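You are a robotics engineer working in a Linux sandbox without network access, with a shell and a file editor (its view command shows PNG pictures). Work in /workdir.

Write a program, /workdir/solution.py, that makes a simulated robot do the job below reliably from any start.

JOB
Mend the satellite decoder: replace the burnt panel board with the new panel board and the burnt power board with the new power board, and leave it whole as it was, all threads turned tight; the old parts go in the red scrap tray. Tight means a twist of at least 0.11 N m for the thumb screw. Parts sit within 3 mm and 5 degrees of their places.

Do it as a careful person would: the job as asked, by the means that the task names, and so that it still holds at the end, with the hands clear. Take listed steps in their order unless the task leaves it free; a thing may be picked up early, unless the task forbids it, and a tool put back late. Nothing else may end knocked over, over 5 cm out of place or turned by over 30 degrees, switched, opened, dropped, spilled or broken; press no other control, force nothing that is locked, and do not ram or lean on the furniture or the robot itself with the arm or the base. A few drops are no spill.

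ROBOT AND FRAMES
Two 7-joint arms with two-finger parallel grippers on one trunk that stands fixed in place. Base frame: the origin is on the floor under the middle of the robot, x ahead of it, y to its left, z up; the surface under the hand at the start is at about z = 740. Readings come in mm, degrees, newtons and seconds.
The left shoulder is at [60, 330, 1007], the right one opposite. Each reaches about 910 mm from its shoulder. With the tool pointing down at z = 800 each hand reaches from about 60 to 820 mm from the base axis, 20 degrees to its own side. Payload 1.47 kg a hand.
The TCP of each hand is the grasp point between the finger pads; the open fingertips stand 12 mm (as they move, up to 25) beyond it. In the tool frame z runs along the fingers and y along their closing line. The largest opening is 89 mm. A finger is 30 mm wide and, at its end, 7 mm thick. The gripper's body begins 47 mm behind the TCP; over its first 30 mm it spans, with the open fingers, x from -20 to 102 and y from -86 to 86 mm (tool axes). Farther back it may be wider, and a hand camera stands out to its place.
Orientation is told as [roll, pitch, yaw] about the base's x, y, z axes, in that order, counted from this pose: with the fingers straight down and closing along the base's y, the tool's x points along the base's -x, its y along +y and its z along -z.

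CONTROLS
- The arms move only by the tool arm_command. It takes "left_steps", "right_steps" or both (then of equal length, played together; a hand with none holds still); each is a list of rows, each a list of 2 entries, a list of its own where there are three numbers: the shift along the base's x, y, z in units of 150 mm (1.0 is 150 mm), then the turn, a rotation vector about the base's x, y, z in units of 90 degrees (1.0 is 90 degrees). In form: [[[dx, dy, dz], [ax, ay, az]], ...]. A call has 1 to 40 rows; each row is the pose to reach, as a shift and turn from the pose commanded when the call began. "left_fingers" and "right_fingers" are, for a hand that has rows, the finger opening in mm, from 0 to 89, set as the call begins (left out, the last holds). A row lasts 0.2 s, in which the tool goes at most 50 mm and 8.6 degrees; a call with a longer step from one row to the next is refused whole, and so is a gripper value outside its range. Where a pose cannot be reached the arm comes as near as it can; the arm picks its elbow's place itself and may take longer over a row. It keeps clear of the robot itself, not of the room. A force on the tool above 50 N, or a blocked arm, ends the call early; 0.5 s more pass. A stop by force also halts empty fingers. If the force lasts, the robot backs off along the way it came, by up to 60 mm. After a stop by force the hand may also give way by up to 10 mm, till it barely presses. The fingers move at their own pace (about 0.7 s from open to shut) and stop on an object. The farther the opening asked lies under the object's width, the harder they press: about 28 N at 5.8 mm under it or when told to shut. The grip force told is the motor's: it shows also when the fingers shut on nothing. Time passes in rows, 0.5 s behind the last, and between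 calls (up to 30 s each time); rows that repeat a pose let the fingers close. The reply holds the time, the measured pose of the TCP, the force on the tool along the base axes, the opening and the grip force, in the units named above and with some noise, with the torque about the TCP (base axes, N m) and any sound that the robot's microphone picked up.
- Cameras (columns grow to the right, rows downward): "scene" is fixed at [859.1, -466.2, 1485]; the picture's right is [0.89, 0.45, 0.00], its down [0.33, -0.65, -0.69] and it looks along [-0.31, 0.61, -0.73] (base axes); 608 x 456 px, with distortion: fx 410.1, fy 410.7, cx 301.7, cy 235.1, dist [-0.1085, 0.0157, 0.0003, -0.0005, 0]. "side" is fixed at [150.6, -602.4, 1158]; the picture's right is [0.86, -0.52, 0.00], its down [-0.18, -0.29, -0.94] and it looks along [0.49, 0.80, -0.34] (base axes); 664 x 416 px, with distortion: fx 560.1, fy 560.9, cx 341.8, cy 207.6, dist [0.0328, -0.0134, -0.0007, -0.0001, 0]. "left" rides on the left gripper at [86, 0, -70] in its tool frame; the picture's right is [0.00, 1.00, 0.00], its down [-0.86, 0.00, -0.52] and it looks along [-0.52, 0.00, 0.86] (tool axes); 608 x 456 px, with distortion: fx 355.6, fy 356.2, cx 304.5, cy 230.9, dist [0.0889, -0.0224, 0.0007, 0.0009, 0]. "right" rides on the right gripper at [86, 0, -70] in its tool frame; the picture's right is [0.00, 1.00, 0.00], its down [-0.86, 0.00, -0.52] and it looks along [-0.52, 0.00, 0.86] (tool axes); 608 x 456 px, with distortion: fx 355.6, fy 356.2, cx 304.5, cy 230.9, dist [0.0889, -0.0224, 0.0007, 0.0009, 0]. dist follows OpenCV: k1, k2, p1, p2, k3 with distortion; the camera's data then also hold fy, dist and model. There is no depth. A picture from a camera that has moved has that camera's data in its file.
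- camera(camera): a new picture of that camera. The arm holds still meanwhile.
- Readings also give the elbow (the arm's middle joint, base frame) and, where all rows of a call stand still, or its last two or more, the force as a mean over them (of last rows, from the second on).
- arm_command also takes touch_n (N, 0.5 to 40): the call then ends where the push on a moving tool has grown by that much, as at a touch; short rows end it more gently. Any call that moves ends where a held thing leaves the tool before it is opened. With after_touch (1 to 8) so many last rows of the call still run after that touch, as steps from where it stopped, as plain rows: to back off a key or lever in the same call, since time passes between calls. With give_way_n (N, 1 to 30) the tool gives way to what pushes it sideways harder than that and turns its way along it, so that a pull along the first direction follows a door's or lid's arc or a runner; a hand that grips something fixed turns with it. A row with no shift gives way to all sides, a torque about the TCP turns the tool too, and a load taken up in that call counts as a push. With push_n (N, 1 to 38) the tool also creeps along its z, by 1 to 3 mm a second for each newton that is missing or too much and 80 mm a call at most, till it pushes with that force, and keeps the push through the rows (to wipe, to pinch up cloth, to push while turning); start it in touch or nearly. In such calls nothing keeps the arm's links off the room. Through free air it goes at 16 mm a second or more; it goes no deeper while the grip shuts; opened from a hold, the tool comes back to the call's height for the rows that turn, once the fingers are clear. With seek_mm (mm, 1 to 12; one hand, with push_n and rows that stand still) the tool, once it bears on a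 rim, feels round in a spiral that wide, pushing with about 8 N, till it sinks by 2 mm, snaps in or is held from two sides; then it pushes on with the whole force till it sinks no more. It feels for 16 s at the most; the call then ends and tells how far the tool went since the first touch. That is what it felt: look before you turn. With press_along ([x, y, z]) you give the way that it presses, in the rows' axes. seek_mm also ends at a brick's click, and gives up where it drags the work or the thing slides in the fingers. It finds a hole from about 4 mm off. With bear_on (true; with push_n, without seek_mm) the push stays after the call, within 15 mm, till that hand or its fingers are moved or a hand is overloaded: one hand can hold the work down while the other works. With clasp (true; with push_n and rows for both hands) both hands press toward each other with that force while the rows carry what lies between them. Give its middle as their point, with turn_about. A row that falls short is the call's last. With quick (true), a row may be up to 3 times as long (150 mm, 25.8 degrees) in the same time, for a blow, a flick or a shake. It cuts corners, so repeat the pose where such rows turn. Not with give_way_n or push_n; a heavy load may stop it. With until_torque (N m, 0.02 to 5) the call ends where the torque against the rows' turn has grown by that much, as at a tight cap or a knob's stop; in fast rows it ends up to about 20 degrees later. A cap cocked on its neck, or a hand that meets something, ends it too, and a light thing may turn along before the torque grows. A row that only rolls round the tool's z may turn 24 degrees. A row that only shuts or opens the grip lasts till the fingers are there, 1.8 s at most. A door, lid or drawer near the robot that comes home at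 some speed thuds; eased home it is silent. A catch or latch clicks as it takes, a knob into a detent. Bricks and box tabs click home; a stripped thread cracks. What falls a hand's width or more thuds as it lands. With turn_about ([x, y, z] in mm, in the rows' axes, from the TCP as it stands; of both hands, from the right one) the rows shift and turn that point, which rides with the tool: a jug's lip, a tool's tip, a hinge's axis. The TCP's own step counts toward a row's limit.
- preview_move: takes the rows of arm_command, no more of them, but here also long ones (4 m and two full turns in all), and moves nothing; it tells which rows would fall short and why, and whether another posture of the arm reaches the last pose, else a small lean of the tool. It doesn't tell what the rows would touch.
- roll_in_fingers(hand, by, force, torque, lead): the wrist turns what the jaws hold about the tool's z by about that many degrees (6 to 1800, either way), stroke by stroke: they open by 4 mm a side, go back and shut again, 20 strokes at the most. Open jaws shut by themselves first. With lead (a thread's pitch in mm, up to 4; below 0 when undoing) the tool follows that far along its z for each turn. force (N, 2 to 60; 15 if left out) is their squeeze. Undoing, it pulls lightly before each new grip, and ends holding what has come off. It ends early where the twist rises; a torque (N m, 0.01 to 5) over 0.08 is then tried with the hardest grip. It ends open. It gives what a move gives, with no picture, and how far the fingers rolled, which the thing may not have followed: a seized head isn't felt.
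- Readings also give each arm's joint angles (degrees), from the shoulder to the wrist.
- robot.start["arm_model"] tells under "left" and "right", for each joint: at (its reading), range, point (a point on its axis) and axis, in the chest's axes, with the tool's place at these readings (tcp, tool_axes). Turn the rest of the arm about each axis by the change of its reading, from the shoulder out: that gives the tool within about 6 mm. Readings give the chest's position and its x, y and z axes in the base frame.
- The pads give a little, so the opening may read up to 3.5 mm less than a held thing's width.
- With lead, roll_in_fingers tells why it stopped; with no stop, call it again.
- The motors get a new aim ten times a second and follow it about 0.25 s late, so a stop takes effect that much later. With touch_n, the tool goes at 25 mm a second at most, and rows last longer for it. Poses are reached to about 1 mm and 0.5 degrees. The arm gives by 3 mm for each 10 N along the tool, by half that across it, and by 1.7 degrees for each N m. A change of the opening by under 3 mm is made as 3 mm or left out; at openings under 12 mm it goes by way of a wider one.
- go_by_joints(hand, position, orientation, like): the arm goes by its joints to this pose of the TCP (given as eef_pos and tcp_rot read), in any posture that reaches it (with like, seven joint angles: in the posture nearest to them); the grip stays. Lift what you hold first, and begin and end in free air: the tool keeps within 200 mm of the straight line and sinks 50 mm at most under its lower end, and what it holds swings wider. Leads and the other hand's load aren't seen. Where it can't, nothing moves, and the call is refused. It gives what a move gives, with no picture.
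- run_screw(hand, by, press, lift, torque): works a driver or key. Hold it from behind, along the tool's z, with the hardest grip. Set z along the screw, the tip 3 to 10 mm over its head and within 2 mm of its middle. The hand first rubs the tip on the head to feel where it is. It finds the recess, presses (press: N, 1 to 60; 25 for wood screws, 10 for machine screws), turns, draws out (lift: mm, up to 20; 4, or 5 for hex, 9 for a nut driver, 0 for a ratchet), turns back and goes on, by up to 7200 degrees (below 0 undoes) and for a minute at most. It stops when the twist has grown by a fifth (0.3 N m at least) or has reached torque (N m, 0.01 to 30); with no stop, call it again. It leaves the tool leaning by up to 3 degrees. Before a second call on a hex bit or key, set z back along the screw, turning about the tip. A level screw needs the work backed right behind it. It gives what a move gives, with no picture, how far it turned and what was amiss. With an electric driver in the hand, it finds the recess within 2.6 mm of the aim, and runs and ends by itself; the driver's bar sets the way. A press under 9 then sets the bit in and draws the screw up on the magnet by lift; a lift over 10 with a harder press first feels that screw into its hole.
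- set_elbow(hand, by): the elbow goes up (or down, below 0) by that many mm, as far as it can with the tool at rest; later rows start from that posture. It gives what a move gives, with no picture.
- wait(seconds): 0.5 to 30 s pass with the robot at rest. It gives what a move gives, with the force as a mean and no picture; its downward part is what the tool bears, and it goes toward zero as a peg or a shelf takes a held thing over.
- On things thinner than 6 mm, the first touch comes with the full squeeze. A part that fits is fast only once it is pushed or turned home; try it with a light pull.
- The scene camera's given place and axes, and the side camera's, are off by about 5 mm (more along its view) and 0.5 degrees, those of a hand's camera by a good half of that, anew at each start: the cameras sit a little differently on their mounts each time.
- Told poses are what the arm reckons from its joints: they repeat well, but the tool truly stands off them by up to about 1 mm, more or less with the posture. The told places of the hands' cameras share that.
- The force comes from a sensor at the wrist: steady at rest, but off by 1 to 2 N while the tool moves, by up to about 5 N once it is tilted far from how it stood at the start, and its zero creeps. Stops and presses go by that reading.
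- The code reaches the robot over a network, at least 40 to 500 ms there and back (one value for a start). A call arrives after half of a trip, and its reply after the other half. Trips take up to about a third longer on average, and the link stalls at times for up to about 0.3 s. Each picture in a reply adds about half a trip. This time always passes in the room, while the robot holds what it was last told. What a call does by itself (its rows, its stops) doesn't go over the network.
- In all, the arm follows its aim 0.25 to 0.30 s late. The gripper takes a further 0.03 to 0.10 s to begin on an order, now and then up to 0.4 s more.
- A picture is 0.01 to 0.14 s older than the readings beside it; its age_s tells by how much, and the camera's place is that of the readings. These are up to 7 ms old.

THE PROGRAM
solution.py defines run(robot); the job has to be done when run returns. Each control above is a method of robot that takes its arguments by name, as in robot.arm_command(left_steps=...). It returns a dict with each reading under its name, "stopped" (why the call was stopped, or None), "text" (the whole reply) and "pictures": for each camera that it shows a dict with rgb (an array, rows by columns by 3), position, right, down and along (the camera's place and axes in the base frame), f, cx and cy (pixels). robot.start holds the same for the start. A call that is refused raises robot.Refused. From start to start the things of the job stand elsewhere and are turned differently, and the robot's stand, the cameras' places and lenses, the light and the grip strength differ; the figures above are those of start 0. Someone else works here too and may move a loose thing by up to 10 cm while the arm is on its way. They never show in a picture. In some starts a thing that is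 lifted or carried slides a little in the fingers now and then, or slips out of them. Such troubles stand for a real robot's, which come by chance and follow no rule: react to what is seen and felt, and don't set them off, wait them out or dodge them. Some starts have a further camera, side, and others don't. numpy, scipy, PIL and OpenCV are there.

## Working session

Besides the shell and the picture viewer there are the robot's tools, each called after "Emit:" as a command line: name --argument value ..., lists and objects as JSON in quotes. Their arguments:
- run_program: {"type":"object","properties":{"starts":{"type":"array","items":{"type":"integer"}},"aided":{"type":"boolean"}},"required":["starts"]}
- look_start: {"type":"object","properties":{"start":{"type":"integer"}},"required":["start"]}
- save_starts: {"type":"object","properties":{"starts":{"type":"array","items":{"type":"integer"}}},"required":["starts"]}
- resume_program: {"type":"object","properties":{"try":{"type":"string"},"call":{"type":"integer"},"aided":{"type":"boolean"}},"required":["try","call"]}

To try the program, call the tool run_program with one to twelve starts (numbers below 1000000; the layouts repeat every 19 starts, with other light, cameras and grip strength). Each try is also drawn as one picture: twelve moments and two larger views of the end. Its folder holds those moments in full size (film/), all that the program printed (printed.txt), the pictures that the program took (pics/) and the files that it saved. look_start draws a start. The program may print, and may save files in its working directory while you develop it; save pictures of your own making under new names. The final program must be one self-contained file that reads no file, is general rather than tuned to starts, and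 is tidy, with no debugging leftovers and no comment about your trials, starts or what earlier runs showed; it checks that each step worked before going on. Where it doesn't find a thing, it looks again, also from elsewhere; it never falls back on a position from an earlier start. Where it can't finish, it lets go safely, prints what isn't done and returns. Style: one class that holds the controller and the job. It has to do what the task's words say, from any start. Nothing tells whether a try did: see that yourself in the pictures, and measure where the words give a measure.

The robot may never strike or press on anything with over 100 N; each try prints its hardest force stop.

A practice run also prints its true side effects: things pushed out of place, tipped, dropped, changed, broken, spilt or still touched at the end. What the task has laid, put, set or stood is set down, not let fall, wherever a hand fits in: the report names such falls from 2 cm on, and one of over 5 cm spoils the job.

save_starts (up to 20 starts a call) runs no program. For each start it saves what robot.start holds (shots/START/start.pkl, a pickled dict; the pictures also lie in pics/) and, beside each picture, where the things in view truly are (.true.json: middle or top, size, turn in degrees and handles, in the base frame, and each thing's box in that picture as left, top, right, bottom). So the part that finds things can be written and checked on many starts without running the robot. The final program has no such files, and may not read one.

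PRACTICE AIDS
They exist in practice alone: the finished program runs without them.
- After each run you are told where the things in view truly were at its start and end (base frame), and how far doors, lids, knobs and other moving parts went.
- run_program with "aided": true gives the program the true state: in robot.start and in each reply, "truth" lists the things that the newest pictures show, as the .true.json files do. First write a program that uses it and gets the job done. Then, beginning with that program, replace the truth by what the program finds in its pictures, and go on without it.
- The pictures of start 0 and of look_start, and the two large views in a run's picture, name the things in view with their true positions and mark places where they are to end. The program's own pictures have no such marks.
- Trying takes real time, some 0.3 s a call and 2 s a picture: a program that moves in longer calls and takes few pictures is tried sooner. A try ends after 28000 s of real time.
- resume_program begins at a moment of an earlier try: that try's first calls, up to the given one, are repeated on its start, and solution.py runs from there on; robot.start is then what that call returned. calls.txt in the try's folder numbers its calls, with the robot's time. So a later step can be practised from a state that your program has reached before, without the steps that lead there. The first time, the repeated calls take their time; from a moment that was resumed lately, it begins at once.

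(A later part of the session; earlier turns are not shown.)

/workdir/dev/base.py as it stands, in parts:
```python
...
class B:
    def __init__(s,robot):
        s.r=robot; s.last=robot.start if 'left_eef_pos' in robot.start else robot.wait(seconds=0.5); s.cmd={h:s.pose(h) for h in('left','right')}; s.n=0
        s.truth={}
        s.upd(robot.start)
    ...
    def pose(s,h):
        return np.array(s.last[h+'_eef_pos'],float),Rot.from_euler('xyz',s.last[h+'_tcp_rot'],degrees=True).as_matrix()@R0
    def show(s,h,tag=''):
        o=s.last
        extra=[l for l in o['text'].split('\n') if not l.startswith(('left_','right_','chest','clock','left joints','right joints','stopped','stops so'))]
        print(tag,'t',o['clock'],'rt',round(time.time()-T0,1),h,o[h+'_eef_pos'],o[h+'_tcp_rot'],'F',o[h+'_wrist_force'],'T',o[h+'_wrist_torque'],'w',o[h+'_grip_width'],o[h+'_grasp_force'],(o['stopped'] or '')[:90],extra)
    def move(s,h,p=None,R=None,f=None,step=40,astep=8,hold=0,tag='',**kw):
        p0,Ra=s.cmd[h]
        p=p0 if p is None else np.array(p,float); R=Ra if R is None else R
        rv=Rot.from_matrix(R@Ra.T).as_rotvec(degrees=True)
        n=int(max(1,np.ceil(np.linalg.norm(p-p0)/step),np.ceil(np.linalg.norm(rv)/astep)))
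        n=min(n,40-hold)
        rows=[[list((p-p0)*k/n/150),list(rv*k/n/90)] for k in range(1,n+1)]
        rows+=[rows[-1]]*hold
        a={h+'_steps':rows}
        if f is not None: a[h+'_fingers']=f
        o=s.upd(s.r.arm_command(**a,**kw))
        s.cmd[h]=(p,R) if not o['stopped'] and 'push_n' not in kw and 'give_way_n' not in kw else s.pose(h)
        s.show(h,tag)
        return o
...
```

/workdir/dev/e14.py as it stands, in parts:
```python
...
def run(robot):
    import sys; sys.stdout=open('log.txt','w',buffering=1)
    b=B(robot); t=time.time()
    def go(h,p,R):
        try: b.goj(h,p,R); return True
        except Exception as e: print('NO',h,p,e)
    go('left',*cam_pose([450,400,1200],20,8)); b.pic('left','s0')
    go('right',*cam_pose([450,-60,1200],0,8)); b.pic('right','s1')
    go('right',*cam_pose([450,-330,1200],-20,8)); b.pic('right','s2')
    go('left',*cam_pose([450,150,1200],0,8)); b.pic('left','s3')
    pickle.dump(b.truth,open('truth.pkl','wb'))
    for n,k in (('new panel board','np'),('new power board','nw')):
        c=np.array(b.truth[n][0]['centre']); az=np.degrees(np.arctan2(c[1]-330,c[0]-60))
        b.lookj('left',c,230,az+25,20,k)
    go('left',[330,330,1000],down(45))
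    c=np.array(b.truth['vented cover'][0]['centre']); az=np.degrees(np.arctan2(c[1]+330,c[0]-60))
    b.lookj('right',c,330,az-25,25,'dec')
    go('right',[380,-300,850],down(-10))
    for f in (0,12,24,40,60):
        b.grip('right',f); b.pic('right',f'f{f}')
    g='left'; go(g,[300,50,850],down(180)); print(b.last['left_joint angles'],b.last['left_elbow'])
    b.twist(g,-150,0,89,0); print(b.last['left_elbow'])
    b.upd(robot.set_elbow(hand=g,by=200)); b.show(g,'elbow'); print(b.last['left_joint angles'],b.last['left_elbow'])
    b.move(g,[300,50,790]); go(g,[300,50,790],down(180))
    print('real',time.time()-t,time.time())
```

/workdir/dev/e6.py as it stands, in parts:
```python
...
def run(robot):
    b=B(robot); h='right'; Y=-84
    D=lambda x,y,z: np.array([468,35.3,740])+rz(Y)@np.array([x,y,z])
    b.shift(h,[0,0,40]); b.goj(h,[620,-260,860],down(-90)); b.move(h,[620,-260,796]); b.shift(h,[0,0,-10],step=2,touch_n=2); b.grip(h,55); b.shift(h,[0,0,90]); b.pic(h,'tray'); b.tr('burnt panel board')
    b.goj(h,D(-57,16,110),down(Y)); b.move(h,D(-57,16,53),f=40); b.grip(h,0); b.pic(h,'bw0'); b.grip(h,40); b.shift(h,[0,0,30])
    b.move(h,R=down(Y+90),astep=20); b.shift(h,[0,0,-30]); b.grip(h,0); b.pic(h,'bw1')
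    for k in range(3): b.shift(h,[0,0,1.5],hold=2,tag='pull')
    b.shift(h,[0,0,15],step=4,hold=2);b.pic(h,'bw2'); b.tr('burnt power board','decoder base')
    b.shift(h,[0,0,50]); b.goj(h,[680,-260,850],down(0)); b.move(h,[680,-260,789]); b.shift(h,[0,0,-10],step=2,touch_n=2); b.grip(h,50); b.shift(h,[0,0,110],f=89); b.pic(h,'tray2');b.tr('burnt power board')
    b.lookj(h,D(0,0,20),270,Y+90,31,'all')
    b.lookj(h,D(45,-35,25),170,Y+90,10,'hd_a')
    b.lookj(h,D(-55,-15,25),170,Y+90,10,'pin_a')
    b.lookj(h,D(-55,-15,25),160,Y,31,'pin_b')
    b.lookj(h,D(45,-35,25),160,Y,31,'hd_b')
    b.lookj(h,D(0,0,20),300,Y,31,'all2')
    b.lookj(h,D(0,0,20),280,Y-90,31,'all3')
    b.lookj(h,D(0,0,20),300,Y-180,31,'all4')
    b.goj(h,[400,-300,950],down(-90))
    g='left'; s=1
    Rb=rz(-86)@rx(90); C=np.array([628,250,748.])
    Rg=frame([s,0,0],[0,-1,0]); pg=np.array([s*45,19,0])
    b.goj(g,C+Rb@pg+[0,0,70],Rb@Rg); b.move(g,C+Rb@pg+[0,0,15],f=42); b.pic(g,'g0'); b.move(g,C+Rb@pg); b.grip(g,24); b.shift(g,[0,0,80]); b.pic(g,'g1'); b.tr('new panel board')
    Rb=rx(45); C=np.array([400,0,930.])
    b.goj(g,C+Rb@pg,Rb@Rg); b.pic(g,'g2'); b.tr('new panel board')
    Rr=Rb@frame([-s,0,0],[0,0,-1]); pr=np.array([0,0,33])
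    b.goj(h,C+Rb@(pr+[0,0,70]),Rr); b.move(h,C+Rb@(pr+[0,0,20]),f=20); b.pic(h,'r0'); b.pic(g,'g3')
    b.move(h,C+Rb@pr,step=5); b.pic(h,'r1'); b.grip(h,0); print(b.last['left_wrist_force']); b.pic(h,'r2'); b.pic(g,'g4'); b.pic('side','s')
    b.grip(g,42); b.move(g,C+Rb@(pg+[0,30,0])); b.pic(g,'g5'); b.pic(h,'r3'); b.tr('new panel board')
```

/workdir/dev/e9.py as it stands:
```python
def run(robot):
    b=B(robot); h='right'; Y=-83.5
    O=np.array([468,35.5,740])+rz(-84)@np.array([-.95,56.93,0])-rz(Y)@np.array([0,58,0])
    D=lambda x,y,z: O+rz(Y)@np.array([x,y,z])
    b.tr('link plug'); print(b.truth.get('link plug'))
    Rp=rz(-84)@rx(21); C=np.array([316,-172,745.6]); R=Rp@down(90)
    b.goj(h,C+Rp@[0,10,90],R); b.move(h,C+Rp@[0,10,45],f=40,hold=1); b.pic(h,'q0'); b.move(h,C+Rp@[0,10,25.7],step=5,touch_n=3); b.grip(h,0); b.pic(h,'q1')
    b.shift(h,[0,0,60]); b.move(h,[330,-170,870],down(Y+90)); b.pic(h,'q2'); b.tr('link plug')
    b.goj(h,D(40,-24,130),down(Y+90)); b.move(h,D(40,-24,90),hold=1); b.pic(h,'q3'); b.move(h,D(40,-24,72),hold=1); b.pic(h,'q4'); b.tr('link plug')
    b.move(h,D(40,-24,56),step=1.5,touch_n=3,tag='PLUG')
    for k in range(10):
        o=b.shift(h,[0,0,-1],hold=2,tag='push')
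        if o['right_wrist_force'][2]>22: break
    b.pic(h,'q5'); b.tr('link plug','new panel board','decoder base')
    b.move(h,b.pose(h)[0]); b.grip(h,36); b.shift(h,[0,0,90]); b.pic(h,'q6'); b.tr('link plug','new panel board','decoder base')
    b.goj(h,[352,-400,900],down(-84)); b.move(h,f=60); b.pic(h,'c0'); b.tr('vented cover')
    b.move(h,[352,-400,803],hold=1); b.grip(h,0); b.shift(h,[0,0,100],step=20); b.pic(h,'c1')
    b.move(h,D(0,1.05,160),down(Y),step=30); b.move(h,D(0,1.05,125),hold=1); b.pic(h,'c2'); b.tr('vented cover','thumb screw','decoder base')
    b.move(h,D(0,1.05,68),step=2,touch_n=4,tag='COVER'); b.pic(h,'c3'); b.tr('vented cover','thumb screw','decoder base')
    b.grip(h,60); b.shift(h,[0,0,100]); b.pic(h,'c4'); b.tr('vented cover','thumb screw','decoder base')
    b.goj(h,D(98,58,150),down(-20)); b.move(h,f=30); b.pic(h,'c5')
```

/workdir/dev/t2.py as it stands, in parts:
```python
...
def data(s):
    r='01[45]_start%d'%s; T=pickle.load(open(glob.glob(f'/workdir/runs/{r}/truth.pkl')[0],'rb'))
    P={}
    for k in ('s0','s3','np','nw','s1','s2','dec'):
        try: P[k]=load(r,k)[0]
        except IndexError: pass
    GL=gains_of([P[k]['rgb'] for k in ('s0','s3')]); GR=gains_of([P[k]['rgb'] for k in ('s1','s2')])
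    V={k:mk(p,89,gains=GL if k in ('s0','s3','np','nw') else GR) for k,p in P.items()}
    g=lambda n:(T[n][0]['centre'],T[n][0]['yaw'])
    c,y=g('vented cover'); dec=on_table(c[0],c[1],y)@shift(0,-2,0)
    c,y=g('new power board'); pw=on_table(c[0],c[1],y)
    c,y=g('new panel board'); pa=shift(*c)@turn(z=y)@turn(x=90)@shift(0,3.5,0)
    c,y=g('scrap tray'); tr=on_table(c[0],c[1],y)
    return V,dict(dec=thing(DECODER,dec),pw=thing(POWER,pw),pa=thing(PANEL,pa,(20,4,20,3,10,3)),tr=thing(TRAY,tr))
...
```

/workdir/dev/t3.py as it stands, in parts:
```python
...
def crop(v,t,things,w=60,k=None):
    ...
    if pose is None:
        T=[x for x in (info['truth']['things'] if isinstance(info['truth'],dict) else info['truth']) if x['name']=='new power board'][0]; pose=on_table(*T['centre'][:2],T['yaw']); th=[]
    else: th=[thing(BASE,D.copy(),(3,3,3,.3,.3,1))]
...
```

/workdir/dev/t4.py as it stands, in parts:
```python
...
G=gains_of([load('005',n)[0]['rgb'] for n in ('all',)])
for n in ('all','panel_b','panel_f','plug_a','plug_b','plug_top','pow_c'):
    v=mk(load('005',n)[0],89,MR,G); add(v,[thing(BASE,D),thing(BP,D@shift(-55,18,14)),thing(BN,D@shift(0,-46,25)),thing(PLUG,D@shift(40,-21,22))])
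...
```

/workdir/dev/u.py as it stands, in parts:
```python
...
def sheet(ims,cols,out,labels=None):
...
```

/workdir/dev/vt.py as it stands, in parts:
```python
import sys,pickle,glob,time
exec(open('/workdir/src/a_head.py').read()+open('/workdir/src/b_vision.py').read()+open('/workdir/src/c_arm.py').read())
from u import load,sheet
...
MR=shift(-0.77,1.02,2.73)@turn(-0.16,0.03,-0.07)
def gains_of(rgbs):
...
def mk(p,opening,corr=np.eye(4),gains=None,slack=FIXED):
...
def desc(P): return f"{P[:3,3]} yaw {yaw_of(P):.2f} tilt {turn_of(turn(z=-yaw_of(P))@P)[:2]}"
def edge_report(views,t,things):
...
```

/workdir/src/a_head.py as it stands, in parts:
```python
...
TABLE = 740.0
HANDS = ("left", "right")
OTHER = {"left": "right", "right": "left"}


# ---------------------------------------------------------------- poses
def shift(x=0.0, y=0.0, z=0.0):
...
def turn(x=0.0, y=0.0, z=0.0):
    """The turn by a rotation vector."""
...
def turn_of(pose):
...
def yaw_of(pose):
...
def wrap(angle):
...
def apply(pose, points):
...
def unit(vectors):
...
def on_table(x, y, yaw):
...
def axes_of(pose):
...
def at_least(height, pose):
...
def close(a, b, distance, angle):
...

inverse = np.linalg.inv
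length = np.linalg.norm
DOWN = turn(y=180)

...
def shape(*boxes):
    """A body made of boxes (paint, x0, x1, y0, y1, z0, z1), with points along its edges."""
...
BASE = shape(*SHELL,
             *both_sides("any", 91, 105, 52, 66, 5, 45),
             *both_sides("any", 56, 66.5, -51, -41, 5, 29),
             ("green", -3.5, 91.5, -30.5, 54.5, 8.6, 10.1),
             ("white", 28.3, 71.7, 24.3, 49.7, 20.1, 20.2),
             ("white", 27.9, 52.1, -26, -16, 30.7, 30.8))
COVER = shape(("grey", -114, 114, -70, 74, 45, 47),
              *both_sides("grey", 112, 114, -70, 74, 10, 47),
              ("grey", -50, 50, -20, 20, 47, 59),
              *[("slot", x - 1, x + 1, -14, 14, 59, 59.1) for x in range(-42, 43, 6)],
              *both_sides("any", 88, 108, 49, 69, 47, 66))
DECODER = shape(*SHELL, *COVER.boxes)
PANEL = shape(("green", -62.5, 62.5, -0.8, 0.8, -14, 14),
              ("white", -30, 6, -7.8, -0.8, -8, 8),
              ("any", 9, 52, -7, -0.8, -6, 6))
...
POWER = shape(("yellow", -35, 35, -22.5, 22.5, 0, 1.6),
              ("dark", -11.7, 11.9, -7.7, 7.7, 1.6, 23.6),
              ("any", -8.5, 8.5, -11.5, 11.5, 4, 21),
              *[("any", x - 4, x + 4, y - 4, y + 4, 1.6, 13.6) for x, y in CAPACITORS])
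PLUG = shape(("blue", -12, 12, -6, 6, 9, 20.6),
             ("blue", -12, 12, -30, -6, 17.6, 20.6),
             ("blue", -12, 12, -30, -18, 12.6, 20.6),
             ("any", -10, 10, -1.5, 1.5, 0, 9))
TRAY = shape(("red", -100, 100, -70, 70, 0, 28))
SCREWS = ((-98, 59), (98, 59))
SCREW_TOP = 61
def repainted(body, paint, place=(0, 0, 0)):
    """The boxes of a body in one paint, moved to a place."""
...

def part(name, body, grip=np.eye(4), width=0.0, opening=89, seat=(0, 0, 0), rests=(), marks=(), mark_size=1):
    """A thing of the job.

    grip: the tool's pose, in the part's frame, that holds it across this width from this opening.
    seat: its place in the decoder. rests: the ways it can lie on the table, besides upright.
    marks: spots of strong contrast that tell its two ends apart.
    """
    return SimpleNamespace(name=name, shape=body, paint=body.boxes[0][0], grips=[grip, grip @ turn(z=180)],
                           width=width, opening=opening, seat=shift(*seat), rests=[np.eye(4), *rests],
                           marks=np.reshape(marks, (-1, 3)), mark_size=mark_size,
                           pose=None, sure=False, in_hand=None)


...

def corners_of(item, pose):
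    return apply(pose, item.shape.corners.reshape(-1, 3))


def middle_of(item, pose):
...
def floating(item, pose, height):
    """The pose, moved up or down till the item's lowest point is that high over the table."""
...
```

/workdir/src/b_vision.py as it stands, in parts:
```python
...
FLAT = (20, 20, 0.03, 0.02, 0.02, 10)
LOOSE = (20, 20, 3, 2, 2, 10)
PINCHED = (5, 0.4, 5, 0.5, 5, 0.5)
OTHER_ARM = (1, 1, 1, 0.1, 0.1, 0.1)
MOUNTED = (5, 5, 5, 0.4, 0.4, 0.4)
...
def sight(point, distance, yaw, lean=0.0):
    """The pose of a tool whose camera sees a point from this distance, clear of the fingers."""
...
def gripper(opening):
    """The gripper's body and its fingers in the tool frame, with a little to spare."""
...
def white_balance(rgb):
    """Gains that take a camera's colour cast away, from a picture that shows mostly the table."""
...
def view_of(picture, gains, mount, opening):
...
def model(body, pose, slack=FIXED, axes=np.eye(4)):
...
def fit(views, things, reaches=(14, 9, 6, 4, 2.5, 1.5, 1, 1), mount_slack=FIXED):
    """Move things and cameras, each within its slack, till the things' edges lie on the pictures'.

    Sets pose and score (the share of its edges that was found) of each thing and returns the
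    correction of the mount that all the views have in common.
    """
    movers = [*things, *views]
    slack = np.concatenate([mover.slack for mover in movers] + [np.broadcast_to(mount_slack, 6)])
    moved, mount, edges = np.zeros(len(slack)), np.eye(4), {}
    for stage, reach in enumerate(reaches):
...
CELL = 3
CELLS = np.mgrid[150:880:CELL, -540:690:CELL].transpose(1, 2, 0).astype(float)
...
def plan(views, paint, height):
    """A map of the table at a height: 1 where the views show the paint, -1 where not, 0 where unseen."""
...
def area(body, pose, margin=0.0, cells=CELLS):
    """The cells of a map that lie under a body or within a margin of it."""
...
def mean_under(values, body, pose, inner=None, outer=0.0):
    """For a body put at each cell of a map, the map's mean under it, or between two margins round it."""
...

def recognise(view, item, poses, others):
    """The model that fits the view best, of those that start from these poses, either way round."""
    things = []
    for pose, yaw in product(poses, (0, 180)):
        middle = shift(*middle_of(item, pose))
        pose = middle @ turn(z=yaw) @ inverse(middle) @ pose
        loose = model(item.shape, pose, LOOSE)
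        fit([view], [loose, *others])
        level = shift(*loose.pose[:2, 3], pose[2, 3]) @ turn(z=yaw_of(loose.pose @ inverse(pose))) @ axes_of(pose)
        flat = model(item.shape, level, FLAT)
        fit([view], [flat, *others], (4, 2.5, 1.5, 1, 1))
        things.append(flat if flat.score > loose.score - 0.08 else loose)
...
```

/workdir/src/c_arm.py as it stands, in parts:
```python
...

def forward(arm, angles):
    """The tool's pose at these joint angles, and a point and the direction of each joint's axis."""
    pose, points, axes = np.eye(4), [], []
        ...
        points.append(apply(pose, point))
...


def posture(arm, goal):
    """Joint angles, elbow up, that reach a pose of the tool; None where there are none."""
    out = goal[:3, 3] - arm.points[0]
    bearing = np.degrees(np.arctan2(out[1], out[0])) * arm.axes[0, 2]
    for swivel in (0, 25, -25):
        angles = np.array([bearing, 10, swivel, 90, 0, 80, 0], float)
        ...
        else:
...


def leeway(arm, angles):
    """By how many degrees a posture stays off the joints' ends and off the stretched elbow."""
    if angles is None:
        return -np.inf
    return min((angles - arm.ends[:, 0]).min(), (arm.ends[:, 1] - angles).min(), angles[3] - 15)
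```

```bash
cd /workdir && python - <<'E'
s=open('src/a_head.py').read()
a=s.index('def part('); b=s.index('def corners_of')
s=s[:a]+'''def grips_from_above(height, yaw, width, opening, y=0.0):
    """The two ways of holding a part with which it can be put in its place."""
    return [SimpleNamespace(pose=shift(0, y, height) @ turn(z=yaw + half) @ DOWN, width=width, opening=opening,
                            shut=0, upright=True) for half in (0, 180)]


def part(name, body, grips=(), seat=(0, 0, 0), entry=0, rests=(np.eye(4),), marks=(), mark_size=1):
    """A thing of the job.

    seat: its place in the decoder. entry: how far above that it first can touch.
    rests: the ways it can lie. marks: spots of strong contrast that tell its two ends apart.
    """
    return SimpleNamespace(name=name, shape=body, paint=body.boxes[0][0], grips=grips, seat=shift(*seat),
                           entry=entry, rests=rests, marks=np.reshape(marks, (-1, 3)), mark_size=mark_size,
                           pose=None, view=None, inside=False, grip=None, in_hand=None)


def panel_board(name, paint):
    by_the_edges = [SimpleNamespace(pose=turn(z=face) @ turn(y=end) @ shift(x, 19) @ turn(x=90), width=28.2,
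                                    opening=42, shut=23, upright=False)
                    for face, end, x in product((0, 180), (0, 180), (45, 55))]
    pads = ((5.1, -6.2), (55.2, -1.4), (46.5, -1.3), (40, -8), (35.4, 7.3), (35.8, -7.4), (-5.8, -1.5), (-39.5, 3.7))
    return part(name, shape(repainted(PANEL, paint)[0], *PANEL.boxes[1:]),
                grips_from_above(33.5, 0, 2.6, 13) + by_the_edges, (0, -46, 25), 18,
                (turn(x=90), turn(x=-90), np.eye(4)), [(x, 0.8, z) for x, z in pads], 2)


def power_board(name, paint):
    return part(name, shape(repainted(POWER, paint)[0], *POWER.boxes[1:]), grips_from_above(40, 90, 24, 36),
                (-55, 18, 14), 7, marks=[(-19.2, -15.2, 4), (-19.2, -15.2, 9), (-26, -7.3, 3)], mark_size=3.5)


def vented(name, body):
    return part(name, body, grips_from_above(73, 0, 40, 64), (0, 0.4, 0), 37,
                marks=[(-94, 55, 50), (94, 55, 50)], mark_size=7)


def link_plug():
    return part("link plug", PLUG, grips_from_above(36, 90, 24, 36, y=-2), (40, -21, 22), 9, [turn(x=21)])


'''+s[b:]
s=s.replace('''

inverse = np.linalg.inv''','''

def poses_between(start, goal, pace):
    """Poses on a straight line to the goal, turning about the vertical and tilting at even rates."""
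    way, change = (goal - start)[:3, 3], axes_of(goal @ inverse(start))
    yaw = wrap(2 * np.degrees(np.arctan2(*Rotation.from_matrix(change[:3, :3]).as_quat()[2:])))
    tilt = turn_of(turn(z=-yaw) @ change)
    count = int(max(length(way) / pace, length([yaw, *tilt]) / 8)) + 1
    return [shift(*start[:3, 3] + k * way) @ turn(z=k * yaw) @ turn(*k * tilt) @ axes_of(start)
            for k in np.arange(1, count + 1) / count]


def require(condition, complaint):
    if not condition:
        raise RuntimeError(complaint)


inverse = np.linalg.inv''')
s=s.replace('''OTHER = {"left": "right", "right": "left"}
''','''OTHER = {"left": "right", "right": "left"}
SIDE = {"left": 1, "right": -1}
''')
open('src/a_head.py','w').write(s)
s=open('src/c_arm.py').read()
s=s.replace('''def forward(''','''def arm_of(start, hand):
    told = start["arm_model"][hand]
    chest, tool = shift(*start["chest position"]), shift(*told["tcp"])
    chest[:3, :3] = Rotation.from_matrix(np.transpose(start["chest axes"])).as_matrix()
    tool[:3, :3] = Rotation.from_matrix(np.transpose(told["tool_axes"])).as_matrix()
    return SimpleNamespace(points=apply(chest, told["point"]), axes=unit(apply(axes_of(chest), told["axis"])),
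                           angles=np.array(told["at"]), ends=np.array(told["range"]), tool=chest @ tool)


def forward(''')
s+='''

def twist(arm, a, b):
    """About how far the tool turns about the vertical on its way from one posture to another."""
    return (b - a) @ forward(arm, (a + b) / 2)[2][:, 2]
'''
open('src/c_arm.py','w').write(s)
s=open('src/b_vision.py').read()
s=s.replace('''LOOSE = (''','''NUDGED = (20, 20, 0.5, 0.2, 0.2, 10)
LOOSE = (''')
open('src/b_vision.py','w').write(s)
E
cat > src/d_job.py <<'E'


# ---------------------------------------------------------------- the job

HOVER = TABLE + 150  # an empty hand moves freely above this height
CARRY = 62  # a part passes the decoder's walls this high over the table
BENCH = on_table(450, -20, -90)  # where both hands can work on the decoder
STROKE, PITCH = 320, 0.7
TIGHT = 0.15  # N m
SEEN = 0.6  # the share of a thing's edges that has to show


class Mender:
    """Drives the two arms and does the job. A step that goes wrong raises RuntimeError and is tried again."""

    def __init__(self, robot):
        self.robot, self.reading = robot, robot.start
        self.arms = {hand: arm_of(robot.start, hand) for hand in HANDS}
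        self.gains, self.mounts, self.held = {}, {}, {}
        self.case, self.cover = vented("decoder", DECODER), vented("cover", COVER)
        self.plug, self.tray = link_plug(), part("scrap tray", TRAY)
        self.old_panel = panel_board("burnt panel board", "brown")
        self.new_panel = panel_board("new panel board", "green")
        self.old_power = power_board("burnt power board", "brown")
        self.new_power = power_board("new power board", "yellow")
        self.parts = [self.case, self.cover, self.plug, self.tray,
                      self.old_panel, self.new_panel, self.old_power, self.new_power]
        for item in (self.cover, self.plug, self.old_panel, self.old_power):
            item.inside = True
        self.home = self.clutter = None
        self.strokes_left = dict.fromkeys(SCREWS, 8)

    # ------------------------------------------------------------ moving

    def tool(self, hand):
        pose = shift(*self.reading[hand + "_eef_pos"])
        pose[:3, :3] = Rotation.from_euler("xyz", self.reading[hand + "_tcp_rot"], degrees=True).as_matrix()
        return pose @ DOWN

    def angles(self, hand):
        return np.array(self.reading[hand + "_joint angles"])

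    def opening(self, hand):
        return self.reading[hand + "_grip_width"]

    def load(self, hand):
        return -self.reading[hand + "_wrist_force"][2]

    def command(self, hand, steps, fingers=None, **options):
        """Play steps (a shift and a rotation vector each); returns why the arm stopped early, if it did."""
        options[hand + "_steps"] = (np.array(steps, float) / [[150], [90]]).tolist()
        if fingers is not None:
            options[hand + "_fingers"] = fingers
        self.reading = self.robot.arm_command(**options)
        return self.reading["stopped"]

    def follow(self, hand, poses, fingers=None, **options):
        start = self.tool(hand)
        steps = [((pose - start)[:3, 3], turn_of(pose @ inverse(start))) for pose in poses]
        return self.command(hand, steps + steps[-1:], fingers, **options)

    def set_fingers(self, hand, opening):
        self.command(hand, np.zeros((1, 2, 3)), opening)

    def move(self, hand, goal, fingers=None, pace=40):
        stopped = self.follow(hand, poses_between(self.tool(hand), goal, pace), fingers)
        require(not stopped, stopped)

    def feel(self, hand, goal, force, pace=4):
        """Move on till the tool is there or touches something; returns how far it stays off."""
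        self.follow(hand, poses_between(self.tool(hand), goal, pace), touch_n=force)
        return length((goal - self.tool(hand))[:3, 3])

    def lower(self, hand, goal, force, beyond=5, pace=2.5):
        """Line up over the goal and sink till the tool bears on something; returns its height over the goal."""
        height = (self.tool(hand) - goal)[2, 3]
        heights = np.linspace(height, -beyond, int(np.clip((height + beyond) / pace + 2, 2, 39)))
        self.follow(hand, [shift(z=z) @ goal for z in heights[1:]], touch_n=force)
        return (self.tool(hand) - goal)[2, 3]

    def rise(self, hand, height=HOVER):
        if self.tool(hand)[2, 3] < height - 5:
            self.move(hand, at_least(height, self.tool(hand)))

    def travel(self, hand, goal):
        """Go by the joints, well above the table, to a pose up there."""
        self.rise(hand)
        angles = posture(self.arms[hand], goal)
        require(angles is not None, f"the {hand} arm cannot reach its goal")
        orientation = Rotation.from_matrix((goal @ DOWN)[:3, :3]).as_euler("xyz", degrees=True)
        self.reading = self.robot.go_by_joints(hand=hand, position=goal[:3, 3].tolist(),
                                               orientation=orientation.tolist(), like=angles.tolist())
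        require(not self.reading["stopped"], self.reading["stopped"])

    def park(self, hand):
        goal = sight((450, 370 * SIDE[hand], TABLE), 455, 45 * SIDE[hand], -18)
        if not close(self.tool(hand), goal, 10, 5):
            self.travel(hand, goal)

    def strain(self, hand, *poses):
        """How awkward it is for a hand to take these poses one after the other."""
        arm, cost = self.arms[hand], 0.0
        before, ease = self.angles(hand), 120
        for pose in poses:
            angles = posture(arm, pose)
            if angles is None:
                return np.inf
            camera = apply(pose, (102, 0, -47))
            cost += max(25 - leeway(arm, angles), 0) + (twist(arm, before, angles) / ease) ** 2
            cost += 0.3 * max(length((camera - BENCH[:3, 3])[:2] / (1, 2)) - 220, 0) + max(TABLE + 60 - camera[2], 0)
            before, ease = angles, 50
        return cost

    # ------------------------------------------------------------ looking

    def view(self, hand):
        picture = self.robot.camera(camera=hand)["pictures"][hand]
        if hand not in self.gains:
            self.gains[hand] = white_balance(picture["rgb"])
        return view_of(picture, self.gains[hand], self.mounts.get(hand, np.eye(4)), self.opening(hand))

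    def look(self, hand, point, distance, yaws=range(0, 360, 30), leans=(0, 20)):
        goals = [(sight(point, distance, yaw, lean), lean) for yaw, lean in product(yaws, leans)]
        self.travel(hand, min(goals, key=lambda goal: self.strain(hand, goal[0]) + goal[1] / 2)[0])
        if hand not in self.held and self.opening(hand) < 80:
            self.set_fingers(hand, 89)

    def survey(self, ahead=450):
        """Pictures of the whole table; notes where it is not bare."""
        views = []
        for hand in HANDS:
            self.park(OTHER[hand])
            self.look(hand, (ahead, 110 * SIDE[hand], TABLE), 455, [10 * SIDE[hand]], [-21])
            views.append(self.view(hand))
            self.park(hand)
            views.append(self.view(hand))
        self.clutter = np.max([plan([view], "table", 0) for view in views], 0) <= 0
        return views

    def where(self, item):
        return self.case.pose @ item.seat if item.inside else item.pose

    def others(self, item):
        """The other things that are known to lie about."""
        return [other for other in self.parts
                if other is not item and other.pose is not None and not other.inside and other.grip is None]

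    def candidates(self, views, item):
        alike = [area(other.shape, other.pose) for other in self.others(item) if other.paint == item.paint]
        return candidates(views, item, np.any(alike, 0))

    def hints(self, item):
        """Where to look for a thing: where it was last, then wherever the table shows its like."""
        if item.pose is not None:
            yield item.pose
        for ahead in (450, 380):
            yield from self.candidates(self.survey(ahead), item)[:2]

    def find(self, hand, item):
        """Make sure that a thing's pose is known from a close look."""
        item = self.case if item.inside else item
        if item.view is not None:
            return
        distance = 330 if item.paint in ("grey", "red") else 235
        for pose in self.hints(item):
            for _ in range(3):
                aim = middle_of(item, floating(item, pose, 0))
                self.look(hand, aim, distance)
                view = self.view(hand)
                thing = recognise(view, item, self.candidates([view], item)[:4])
                if thing is None:
                    break
                pose = thing.pose
                if length(middle_of(item, pose) - aim) < 50:
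                    if thing.score < SEEN:
                        break
                    item.pose, item.view = pose, view
                    return
        raise RuntimeError(f"the {item.name} is nowhere to be seen")

    def confirm(self, hand, item):
        """Check from where the hand is that a thing still lies where it was found, and refine its pose."""
        item = self.case if item.inside else item
        thing = model(item.shape, item.pose, NUDGED)
        fit([self.view(hand)], [thing])
        require(thing.score > SEEN, f"the {item.name} is not where it was")
        item.pose = thing.pose

    def calibrate(self, hand):
        """Find how a hand's camera sits on its mount, by looking at the decoder from all round."""
        if hand in self.mounts:
            return
        self.park(OTHER[hand])
        self.find(hand, self.case)
        views, point, arm = [], middle_of(self.case, self.case.pose), self.arms[hand]
        for yaw in (30, 120, 240, 330):
            self.look(hand, point, 300, [bearing_of(arm, point) + SIDE[hand] * yaw + off for off in (-20, 0, 20)])
            views.append(self.view(hand))
            views[-1].slack = np.divide(OTHER_ARM, 4)
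        thing = model(self.case.shape, floating(self.case, on_table(*self.case.pose[:2, 3], yaw_of(self.case.pose)), 0), FLAT)
        mount = fit(views, [thing], (20, 14, 9, 6, 4, 2.5, 1.5, 1, 1), MOUNTED)
        require(thing.score > 0.8, "the decoder did not stay in place while it was measured")
        self.mounts[hand], self.case.pose = mount, thing.pose

    def measure(self, hand, thing):
        """Measure a part against the decoder in the pictures of both hands."""
        views = [self.view(hand), self.view(OTHER[hand])]
        views[1].slack = OTHER_ARM
        case = model(self.case.shape, self.case.pose, NUDGED)
        fit(views, [thing, case, model(gripper(self.opening(hand)), self.tool(hand))])
        require(case.score > SEEN, "the decoder is not where it was")
        require(thing.score > SEEN, "the part is not where it should be")
        self.case.pose = case.pose
        return thing.pose

    def measure_held(self, hand):
        item, tool = self.held[hand], self.tool(hand)
        item.in_hand = inverse(tool) @ self.measure(hand, model(item.shape, tool @ item.in_hand, PINCHED, tool))

    # ------------------------------------------------------------ handling

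    def set_inside(self, item, inside):
        item.pose, item.inside = self.case.pose @ item.seat, inside
        hidden = [box for other in self.parts if other.inside for box in repainted(other.shape, "any", other.seat[:3, 3])]
        self.case.shape = DECODER if self.cover.inside else shape(*BASE.boxes, *hidden)

    def has_hold(self, hand):
        return abs(self.opening(hand) - self.held[hand].grip.width) < 1.5 + self.held[hand].grip.width / 20

    def check_hold(self, hand):
        item = self.held[hand]
        item.pose = self.tool(hand) @ item.in_hand
        require(self.has_hold(hand), f"the {hand} hand has no proper hold of the {item.name}")

    def take_hold(self, hand, item, grip):
        self.set_fingers(hand, grip.shut)
        self.held[hand], item.grip, item.in_hand = item, grip, inverse(grip.pose)
        self.check_hold(hand)

    def let_go(self, hand):
        item = self.held.pop(hand)
        self.set_fingers(hand, item.grip.opening)
        item.grip = item.view = None
        self.rise(hand)

    def easiest_grip(self, hand, item, goals):
        """The cost and the grip with which a hand best takes a thing to one of these poses."""
        pose, choices = self.where(item), [(np.inf, None)]
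        for grip in item.grips:
            tool = pose @ grip.pose
            if tool[2, 2] < -0.75:
                cost = min(self.strain(hand, tool, goal @ grip.pose) for goal in goals)
                if not grip.upright:
                    fingertips = area(shape(*gripper(grip.opening + 8).boxes[1::4]), tool) & ~area(item.shape, pose, 5)
                    cost += 150 * np.mean(plan([item.view], "table", 4)[fingertips] < 0) + length(grip.pose[:3, 3]) / 2
                choices.append((cost, grip))
        return min(choices, key=lambda choice: choice[0])

    def pick(self, hand, item, goals):
        grip = self.easiest_grip(hand, item, goals)[1]
        require(grip, f"the {hand} hand cannot grip the {item.name} as it lies")
        goal = self.where(item) @ grip.pose
        self.travel(hand, goal @ shift(z=min((HOVER - goal[2, 3]) / goal[2, 2], -100)))
        self.confirm(hand, item)
        goal = self.where(item) @ grip.pose
        self.move(hand, goal @ shift(z=-32), grip.opening, pace=20)
        require(self.feel(hand, goal, 4) < 3, f"something is in the way of the fingers at the {item.name}")
        self.take_hold(hand, item, grip)

    def lift(self, hand, height, pace=15):
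        item = self.held[hand]
        self.move(hand, floating(item, item.pose, height) @ inverse(item.in_hand), pace=pace)
        self.check_hold(hand)

    def take_out(self, hand):
        """Draw the held part out of the decoder."""
        item = self.held[hand]
        self.move(hand, shift(z=12) @ self.tool(hand), pace=3)
        self.check_hold(hand)
        self.set_inside(item, False)

    def carry(self, hand, pose, height=CARRY):
        """Lift what a hand holds to a height over the table and bring it over this pose."""
        item, arm = self.held[hand], self.arms[hand]
        if corners_of(item, self.tool(hand) @ item.in_hand)[:, 2].min() < TABLE + height - 4:
            self.lift(hand, height)
        goal = floating(item, pose, height) @ inverse(item.in_hand)
        angles = posture(arm, goal)
        require(angles is not None, f"the {hand} arm cannot bring the {item.name} to its goal")
        if abs(twist(arm, self.angles(hand), angles)) < 178:
            self.follow(hand, poses_between(self.tool(hand), goal, 30))
            self.check_hold(hand)
        if not close(self.tool(hand), goal, 8, 3):
            self.travel(hand, at_least(HOVER + 20, goal))
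            self.move(hand, goal)
        self.check_hold(hand)

    def set_down(self, hand, pose, leeway=5):
        item = self.held[hand]
        goal = pose @ inverse(item.in_hand)
        if self.tool(hand)[2, 3] > goal[2, 3] + 45:
            self.move(hand, shift(z=35) @ goal)
        height = self.lower(hand, goal, max(self.load(hand), 0) + 2.5, beyond=8, pace=4)
        self.check_hold(hand)
        require(height < leeway, f"the {item.name} has come down on something")
        self.let_go(hand)

    def free_spot(self, item, wanted, margin=45, reach=150):
        """The pose near the wanted one at which a thing has the table to itself."""
        taken = self.clutter & ~area(self.case.shape, self.case.pose, 15)
        for other in self.others(item):
            taken |= area(other.shape, other.pose)
        away = length(CELLS - wanted[:2, 3], axis=2)
        cost = away + sum(weight * mean_under(taken, item.shape, axes_of(wanted), outer=rim)
                          for weight, rim in ((10000, 0), (4000, margin)))
        cell = np.unravel_index(np.where(away < reach, cost, np.inf).argmin(), away.shape)
        return floating(item, wanted if away[cell] < CELL else shift(*CELLS[cell] - wanted[:2, 3]) @ wanted, 0)

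    def seat(self, hand, force=3.5):
        """Put the held part into its place in the decoder, while the other hand watches."""
        item, watcher = self.held[hand], OTHER[hand]
        self.carry(hand, self.case.pose @ item.seat)
        self.look(watcher, apply(self.case.pose @ item.seat, (0, 0, 20)), 350,
                  [180 + SIDE[watcher] * yaw for yaw in (45, 60)], [33])
        self.measure_held(hand)
        for aside in ((0, 0), (0, 0), (0.8, 0.8), (-0.8, 0.8), (0.8, -0.8), (-0.8, -0.8)):
            self.move(hand, self.case.pose @ shift(z=item.entry + 7) @ item.seat @ inverse(item.in_hand), pace=15)
            self.measure_held(hand)
            goal = self.case.pose @ shift(*aside) @ item.seat @ inverse(item.in_hand)
            height = self.lower(hand, goal, 3.5)
            if item is self.plug and height < item.entry - 1:
                height = self.lower(hand, shift(z=-height) @ self.tool(hand), 20, beyond=14, pace=2)
            self.check_hold(hand)
            if height < 1.8:
                break
            self.move(hand, shift(z=item.entry + 12 - height) @ self.tool(hand), pace=8)
        else:
            raise RuntimeError(f"the {item.name} does not go in")
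        self.let_go(hand)
        item.pose = self.measure(hand, model(item.shape, item.pose, LOOSE))
        require(close(item.pose, self.case.pose @ item.seat, 2.5, 4), f"the {item.name} does not sit right")
        self.set_inside(item, True)

    def hand_over(self, giver, poses):
        """Pass a board that is held by its edges to the other hand, which takes it by its top."""
        item, taker = self.held[giver], OTHER[giver]
        edges = item.grip
        top = min((grip for grip in item.grips if grip.upright), key=lambda grip: grip.pose[:3, 0] @ edges.pose[:3, 0])
        self.carry(giver, min(poses, key=lambda pose: self.strain(giver, pose @ edges.pose) + self.strain(
            taker, pose @ top.pose, self.case.pose @ item.seat @ top.pose)))
        self.travel(taker, item.pose @ top.pose @ shift(z=-90))
        for distance in (25, 0):
            views = [self.view(taker), self.view(giver)]
            views[1].slack = OTHER_ARM
            thing = model(item.shape, item.pose, (5,) * 6)
            fit(views, [thing, *[model(gripper(self.opening(hand)), self.tool(hand)) for hand in HANDS]])
            require(thing.score > SEEN, f"the {item.name} has shifted in the fingers")
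            item.pose, goal = thing.pose, thing.pose @ top.pose @ shift(z=-distance)
            if distance:
                self.move(taker, goal, 24, pace=20)
            else:
                require(self.feel(taker, goal, 5) < 3, f"the fingers have run into the {item.name}")
        self.set_fingers(taker, top.shut)
        require(abs(self.opening(taker) - top.width) < 1.6, f"the {taker} hand has missed the {item.name}'s edge")
        self.held[taker], item.grip, item.in_hand = self.held.pop(giver), top, inverse(top.pose)
        self.set_fingers(giver, edges.opening)
        self.move(giver, self.tool(giver) @ shift(z=-80))
        self.park(giver)
        self.check_hold(taker)

    # ------------------------------------------------------------ the thumb screws

    def reach_screw(self, hand, screw, way):
        """Put the open fingers round a screw's head, with the wrist wound up for a stroke."""
        self.park(OTHER[hand])
        self.find(hand, self.case)
        grip = (*screw, SCREW_TOP + 14)
        wound = turn(z=bearing_of(self.arms[hand], apply(self.case.pose, grip)) + 180 - way * STROKE / 2) @ DOWN
        self.travel(hand, shift(*apply(self.case.pose, grip) + (0, 0, 130)) @ wound)
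        self.confirm(hand, self.case)
        goal = shift(*apply(self.case.pose, grip)) @ wound
        self.move(hand, shift(z=24) @ goal, 28, pace=30)
        require(self.feel(hand, goal, 4) < 3, "something is in the way of the fingers at the screw")

    def stroke(self, hand, way, fingers, **options):
        """Set the fingers, then turn along the thread: 1 undoes, -1 does up."""
        shares = way * np.clip(np.arange(-3, 15) / 14, 0, 1)
        stopped = self.command(hand, [((0, 0, k * PITCH * STROKE / 360), (0, 0, k * STROKE)) for k in shares],
                               fingers, **options)
        require(options or not stopped, stopped)
        require(fingers or abs(self.opening(hand) - 16) < 3, "the screw's head is not between the fingers")
        return stopped

    def unscrew(self, hand, screw):
        self.reach_screw(hand, screw, 1)
        while self.strokes_left[screw]:
            self.stroke(hand, 1, 0)
            self.strokes_left[screw] -= 1
            if self.strokes_left[screw]:
                self.stroke(hand, -1, 28)
        self.set_fingers(hand, 28)

    def tighten(self, screw, hand="right"):
        self.reach_screw(hand, screw, -1)
        for _ in range(13):
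            if self.stroke(hand, -1, 0, until_torque=0.06):
                break
            self.stroke(hand, 1, 28)
        self.reading = self.robot.roll_in_fingers(hand=hand, by=90, torque=TIGHT, lead=PITCH)
        require("rose to the torque" in self.reading["text"], "the screw has not come tight")

    # ------------------------------------------------------------ the steps

    def look_round(self):
        views = self.survey()
        for item in (self.case, self.tray, self.new_panel, self.new_power):
            item.pose = next(iter(self.candidates(views, item)), None)
        require(self.case.pose is not None, "no decoder is to be seen")

    def move_decoder(self, wanted, margin, reach):
        hand = min(HANDS, key=lambda hand: self.easiest_grip(hand, self.case, [wanted])[0])
        self.calibrate(hand)
        self.find(hand, self.case)
        if self.home is None:
            self.home = self.case.pose
        goal = self.free_spot(self.case, wanted, margin, reach)
        swept = np.any([area(DECODER, pose, 4) for pose in poses_between(self.case.pose, goal, 10)], 0)
        blocked = (swept & self.clutter & ~area(DECODER, self.case.pose, 12)).sum() > 8
        self.pick(hand, self.case, [goal])
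        self.carry(hand, goal, 38 if blocked else 12)
        self.set_down(hand, goal)
        self.find(hand, self.case)
        require(close(self.case.pose, goal, 8, 5), "the decoder does not stand where it was put")

    def fetch_decoder(self):
        self.move_decoder(BENCH, 45, 150)

    def return_decoder(self):
        self.survey()
        self.move_decoder(self.home, 0, 40)

    def take_cover_off(self, hand="right"):
        self.park(OTHER[hand])
        for screw in SCREWS:
            if self.strokes_left[screw]:
                self.unscrew(hand, screw)
        self.find(hand, self.cover)
        spot = self.free_spot(self.cover, on_table(345, -330, -90), 20)
        self.pick(hand, self.cover, [spot])
        if self.cover.inside:
            start = self.tool(hand)
            self.move(hand, shift(z=8) @ start, pace=3)
            if self.load(hand) > 3.6:
                self.lower(hand, start, 8)
                self.strokes_left = dict.fromkeys(SCREWS, 3)
                raise RuntimeError("a screw still holds the cover")
            self.take_out(hand)
        self.carry(hand, spot, 54)
        self.set_down(hand, spot)
        self.case.view = None

    def pull_plug(self, hand="right"):
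        helper = OTHER[hand]
        self.find(hand, self.case)
        self.find(hand, self.plug)
        spot = self.free_spot(self.plug, on_table(490, -240, -90))
        self.pick(hand, self.plug, [spot])
        if self.plug.inside:
            press = self.case.pose @ shift(-57, 17, 37.6) @ turn(z=90) @ turn(x=-35) @ DOWN @ shift(z=-24)
            press = min((press, press @ turn(z=180)), key=lambda pose: self.strain(helper, pose))
            self.travel(helper, press @ shift(z=-100))
            self.move(helper, shift(z=12) @ press, 0, pace=20)
            require(abs(self.lower(helper, press, 5)) < 6, "the decoder is not under the hand that holds it down")
            self.move(helper, shift(z=-6) @ self.tool(helper), pace=2)
            self.take_out(hand)
            self.move(helper, shift(z=30) @ self.tool(helper) @ shift(z=-80))
            self.park(helper)
        self.carry(hand, spot)
        self.set_down(hand, spot)

    def bare_floor(self, view):
        """The cells of the tray's floor on which nothing lies."""
        return area(TRAY_FLOOR, self.tray.pose) & (plan([view], "red", 4) >= 0)

    def scrap(self, item, hand="right"):
        self.park(OTHER[hand])
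        self.find(hand, self.tray)
        self.find(hand, item)
        pose = self.where(item)
        if (np.abs(middle_of(item, inverse(self.tray.pose) @ pose)) < (85, 55, 25)).all():
            return
        bare = self.bare_floor(self.tray.view)
        lying = turn(z=-yaw_of(pose)) @ shift(*-middle_of(item, pose)) @ pose
        places = [floating(item, self.tray.pose @ shift(x, y) @ turn(z=yaw) @ lying, 4)
                  for x, y, yaw in product((-50, -20, 20, 50), (-30, 30), range(0, 360, 90))]
        places = [place for place in places
                  if (np.abs(corners_of(item, inverse(self.tray.pose) @ place))[:, :2] < (88, 58)).all()]
        self.pick(hand, item, places)
        if item.inside:
            self.take_out(hand)
        place = min(places, key=lambda place: self.strain(hand, place @ item.grip.pose)
                    - 40 * bare[area(item.shape, place, 4)].mean())
        self.carry(hand, place)
        around = area(item.shape, place, 40) & area(TRAY_FLOOR, self.tray.pose) & bare
        require(self.bare_floor(self.view(hand))[around].mean() > 0.6, "the tray is not where it was")
        self.set_down(hand, place, leeway=20)
        self.tray.view = None
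        self.find(hand, self.tray)
        require(self.bare_floor(self.tray.view).sum() < bare.sum() - 60, f"the {item.name} is not in the tray")

    def fit_panel(self, hand="left"):
        item = self.new_panel
        self.park(OTHER[hand])
        self.find(hand, self.case)
        self.find(hand, item)
        if item.pose[2, 2] > 0.75:
            self.pick(hand, item, [self.case.pose @ item.seat])
        else:
            face = 0 if item.pose[2, 1] > 0 else 180
            poses = [floating(item, on_table(420, 170, yaw) @ turn(x=45) @ turn(z=face), CARRY)
                     for yaw in range(-60, 61, 15)]
            self.pick(hand, item, poses)
            self.hand_over(hand, poses)
            hand = OTHER[hand]
        self.seat(hand)

    def put_in(self, item, hand):
        self.park(OTHER[hand])
        self.find(hand, self.case)
        self.find(hand, item)
        self.pick(hand, item, [self.case.pose @ item.seat])
        self.seat(hand)

    def clear_hands(self):
        """Put down what the hands hold, draw them back, and take no thing's place for granted any more."""
        for hand in sorted(HANDS, key=lambda hand: hand in self.held):
            item = self.held.get(hand)
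            if item is None:
                self.set_fingers(hand, min(self.opening(hand) + 14, 89))
                if self.tool(hand)[2, 3] < HOVER - 5:
                    self.move(hand, self.tool(hand) @ shift(z=-60))
            elif item.inside or not self.has_hold(hand):
                self.let_go(hand)
            else:
                level = turn(z=yaw_of(self.tool(hand) @ DOWN)) @ DOWN @ item.in_hand
                near = item.pose[:2, 3] if item is self.case else (400, 260 * SIDE[hand])
                spot = self.free_spot(item, shift(*near) @ axes_of(level), 30)
                self.carry(hand, spot)
                self.set_down(hand, spot, leeway=np.inf)
            self.park(hand)
        for item in self.parts:
            item.view = None

    def steps(self):
        return [("find the decoder", self.look_round),
                ("bring the decoder within reach of both hands", self.fetch_decoder),
                *[(f"set up the {hand} camera", self.calibrate, hand) for hand in HANDS],
                ("take the cover off", self.take_cover_off),
                ("pull the link plug", self.pull_plug),
                ("put the burnt panel board in the tray", self.scrap, self.old_panel),
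                ("fit the new panel board", self.fit_panel),
                ("put the link plug back", self.put_in, self.plug, "right"),
                ("put the burnt power board in the tray", self.scrap, self.old_power),
                ("fit the new power board", self.put_in, self.new_power, "left"),
                ("put the cover back", self.put_in, self.cover, "right"),
                *[(f"tighten thumb screw {number}", self.tighten, screw) for number, screw in enumerate(SCREWS, 1)],
                ("put the decoder back where it stood", self.return_decoder),
                ("draw the hands clear", self.clear_hands)]

    def attempt(self, name, action, *arguments):
        try:
            action(*arguments)
            return True
        except (RuntimeError, self.robot.Refused) as trouble:
            print(f"Trying to {name}: {trouble}")
            return False

    def mend(self):
        steps = self.steps()
        for done, step in enumerate(steps):
            for _ in range(5):
                if self.attempt(*step):
                    break
                self.attempt("draw the hands clear", self.clear_hands)
            else:
                print("Not done:", "; ".join(name for name, *_ in steps[done:]))
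                return
        print("The decoder is mended.")


def run(robot):
    Mender(robot).mend()
E
python - <<'E'
s=open('/workdir/src/c_arm.py').read()
s=s.replace('''def posture(arm, goal):''','''def bearing_of(arm, point):
    return np.degrees(np.arctan2(*(point - arm.points[0])[1::-1]))


def posture(arm, goal):''').replace('''    out = goal[:3, 3] - arm.points[0]
    bearing = np.degrees(np.arctan2(out[1], out[0])) * arm.axes[0, 2]
''','''    bearing = bearing_of(arm, goal[:3, 3]) * arm.axes[0, 2]
''').replace('''    if angles is None:
        return -np.inf
''','')
open('/workdir/src/c_arm.py','w').write(s)
s=open('/workdir/src/b_vision.py').read()
s=s.replace("def recognise(view, item, poses, others):","def recognise(view, item, poses):").replace("[loose, *others]","[loose]").replace("[flat, *others]","[flat]")
open('/workdir/src/b_vision.py','w').write(s)
E
cd dev; cat > t8.py <<'E'
from t2 import *
from t3 import crop
ims=[]; none=np.zeros(CELLS.shape[:2],bool)
G=gains_of([load('007','all')[0]['rgb']])
V=[mk(load('007',n)[0],89,MR,G) for n in ('tray','tray2')]; it=part('t',TRAY)
t=recognise(V[0],it,candidates(V[:1],it,none)[:2]); t.slack=FLAT; fit(V,[t]); print(desc(t.pose),t.score); edge_report(V,t,[t]); ims+=[crop(v,t,[t],130) for v in V]
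it=link_plug(); V=[mk(load('009',n)[0],12,MR,G) for n in ('pl0','pl1')]+[mk(load('010','q0')[0],40,MR,G)]
for v in V:
    t=recognise(v,it,candidates([v],it,none)[:4]); print(desc(t.pose),t.score)
t.slack=LOOSE; fit(V,[t]); print(desc(t.pose),t.score); edge_report(V,t,[t]); ims+=[crop(v,t,[t],35) for v in V]
D=on_table(465.9,36,-83.6)
V=[mk(load('005',n)[0],89,MR,G,OTHER_ARM) for n in ('all','plug_a','plug_b','plug_c','plug_top')]
b=model(BASE,D,NUDGED); t=model(PLUG,D@it.seat,LOOSE); o=model(shape(*repainted(PANEL,'any',(0,-46,25))),D); fit(V,[b,t,o]); print(desc(inverse(b.pose)@t.pose),t.score,b.score); edge_report(V,t,[b,t,o]); ims+=[crop(v,t,[b,t,o],35) for v in V[1:4]]
sheet(ims,4,'a')
E
python t8.py
```

```text
[ 649.95 -259.61  739.99] yaw 90.05 tilt [0. 0.] 0.577922077922078
('*', -70.0, 28.0) [ 0.    0.52 -0.31] 0:+0.07 1:+1.17
('*', 70.0, 28.0) [ 0.  -0.1 -0. ] 0:-0.10
(-100.0, '*', 28.0) [0.02 0.   0.02] 0:-0.01 1:+0.02
(100.0, '*', 28.0) [-0.97  0.   -0.07] 1:-0.92
[ 330.21 -170.43  740.54] yaw -83.73 tilt [21. -0.] 1.0
[ 330.87 -169.83  740.54] yaw -83.76 tilt [21. -0.] 0.8939393939393939
[ 329.07 -170.82  740.54] yaw -84.13 tilt [21. -0.] 0.9333333333333333
[ 330.69 -170.6   739.2 ] yaw -83.93 tilt [21.08 -0.28] 0.9572192513368984
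('*', 6.0, 20.6) [ 0.    0.17 -0.14] 0:+0.19 2:+0.00
(-12.0, '*', 20.6) [-0.12  0.   -0.04] 0:-0.24 2:+0.00
(12.0, '*', 20.6) [0.05 0.   0.03] 0:+0.11 1:+0.07 2:-0.01
('*', -30.0, 20.6) [ 0.   -0.03 -0.03] 0:-0.04 1:+0.00
('*', 6.0, 9.0) [ 0.    0.05 -0.  ] 1:+0.05
(12.0, 6.0, '*') [-0.09 -0.15  0.  ] 1:-0.18
(-12.0, '*', 17.6) [1.16 0.   0.07] 1:+1.11
(-12.0, -30.0, '*') [-0.14  0.48  0.  ] 1:+0.20 2:-0.05
(-12.0, '*', 12.6) [0.51 0.   0.03] 1:+0.49
(12.0, -30.0, '*') [-0.04  0.01  0.  ] 2:-0.05
('*', -30.0, 12.6) [ 0.   -0.13 -0.01] 2:-0.12Traceback (most recent call last):
  File "/workdir/dev/t8.py", line 13, in <module>
    b=model(BASE,D,NUDGED); t=model(PLUG,D@it.seat,LOOSE); o=model(shape(*repainted(PANEL,'any',(0,-46,25))),D); fit(V,[b,t,o]); print(desc(inverse(b.pose)@t.pose),t.score,b.score); edge_report(V,t,[b,t,o]); ims+=[crop(v,t,[b,t,o],35) for v in V[1:4]]
                                                                                                                 ~~~^^^^^^^^^^^
  File "<string>", line 383, in fit
  File "<string>", line 320, in outline
  File "<string>", line 295, in sample
cv2.error: OpenCV(4.12.0) /io/opencv/modules/imgproc/src/imgwarp.cpp:1703: error: (-215:Assertion failed) !_map1.empty() in function 'remap'
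```

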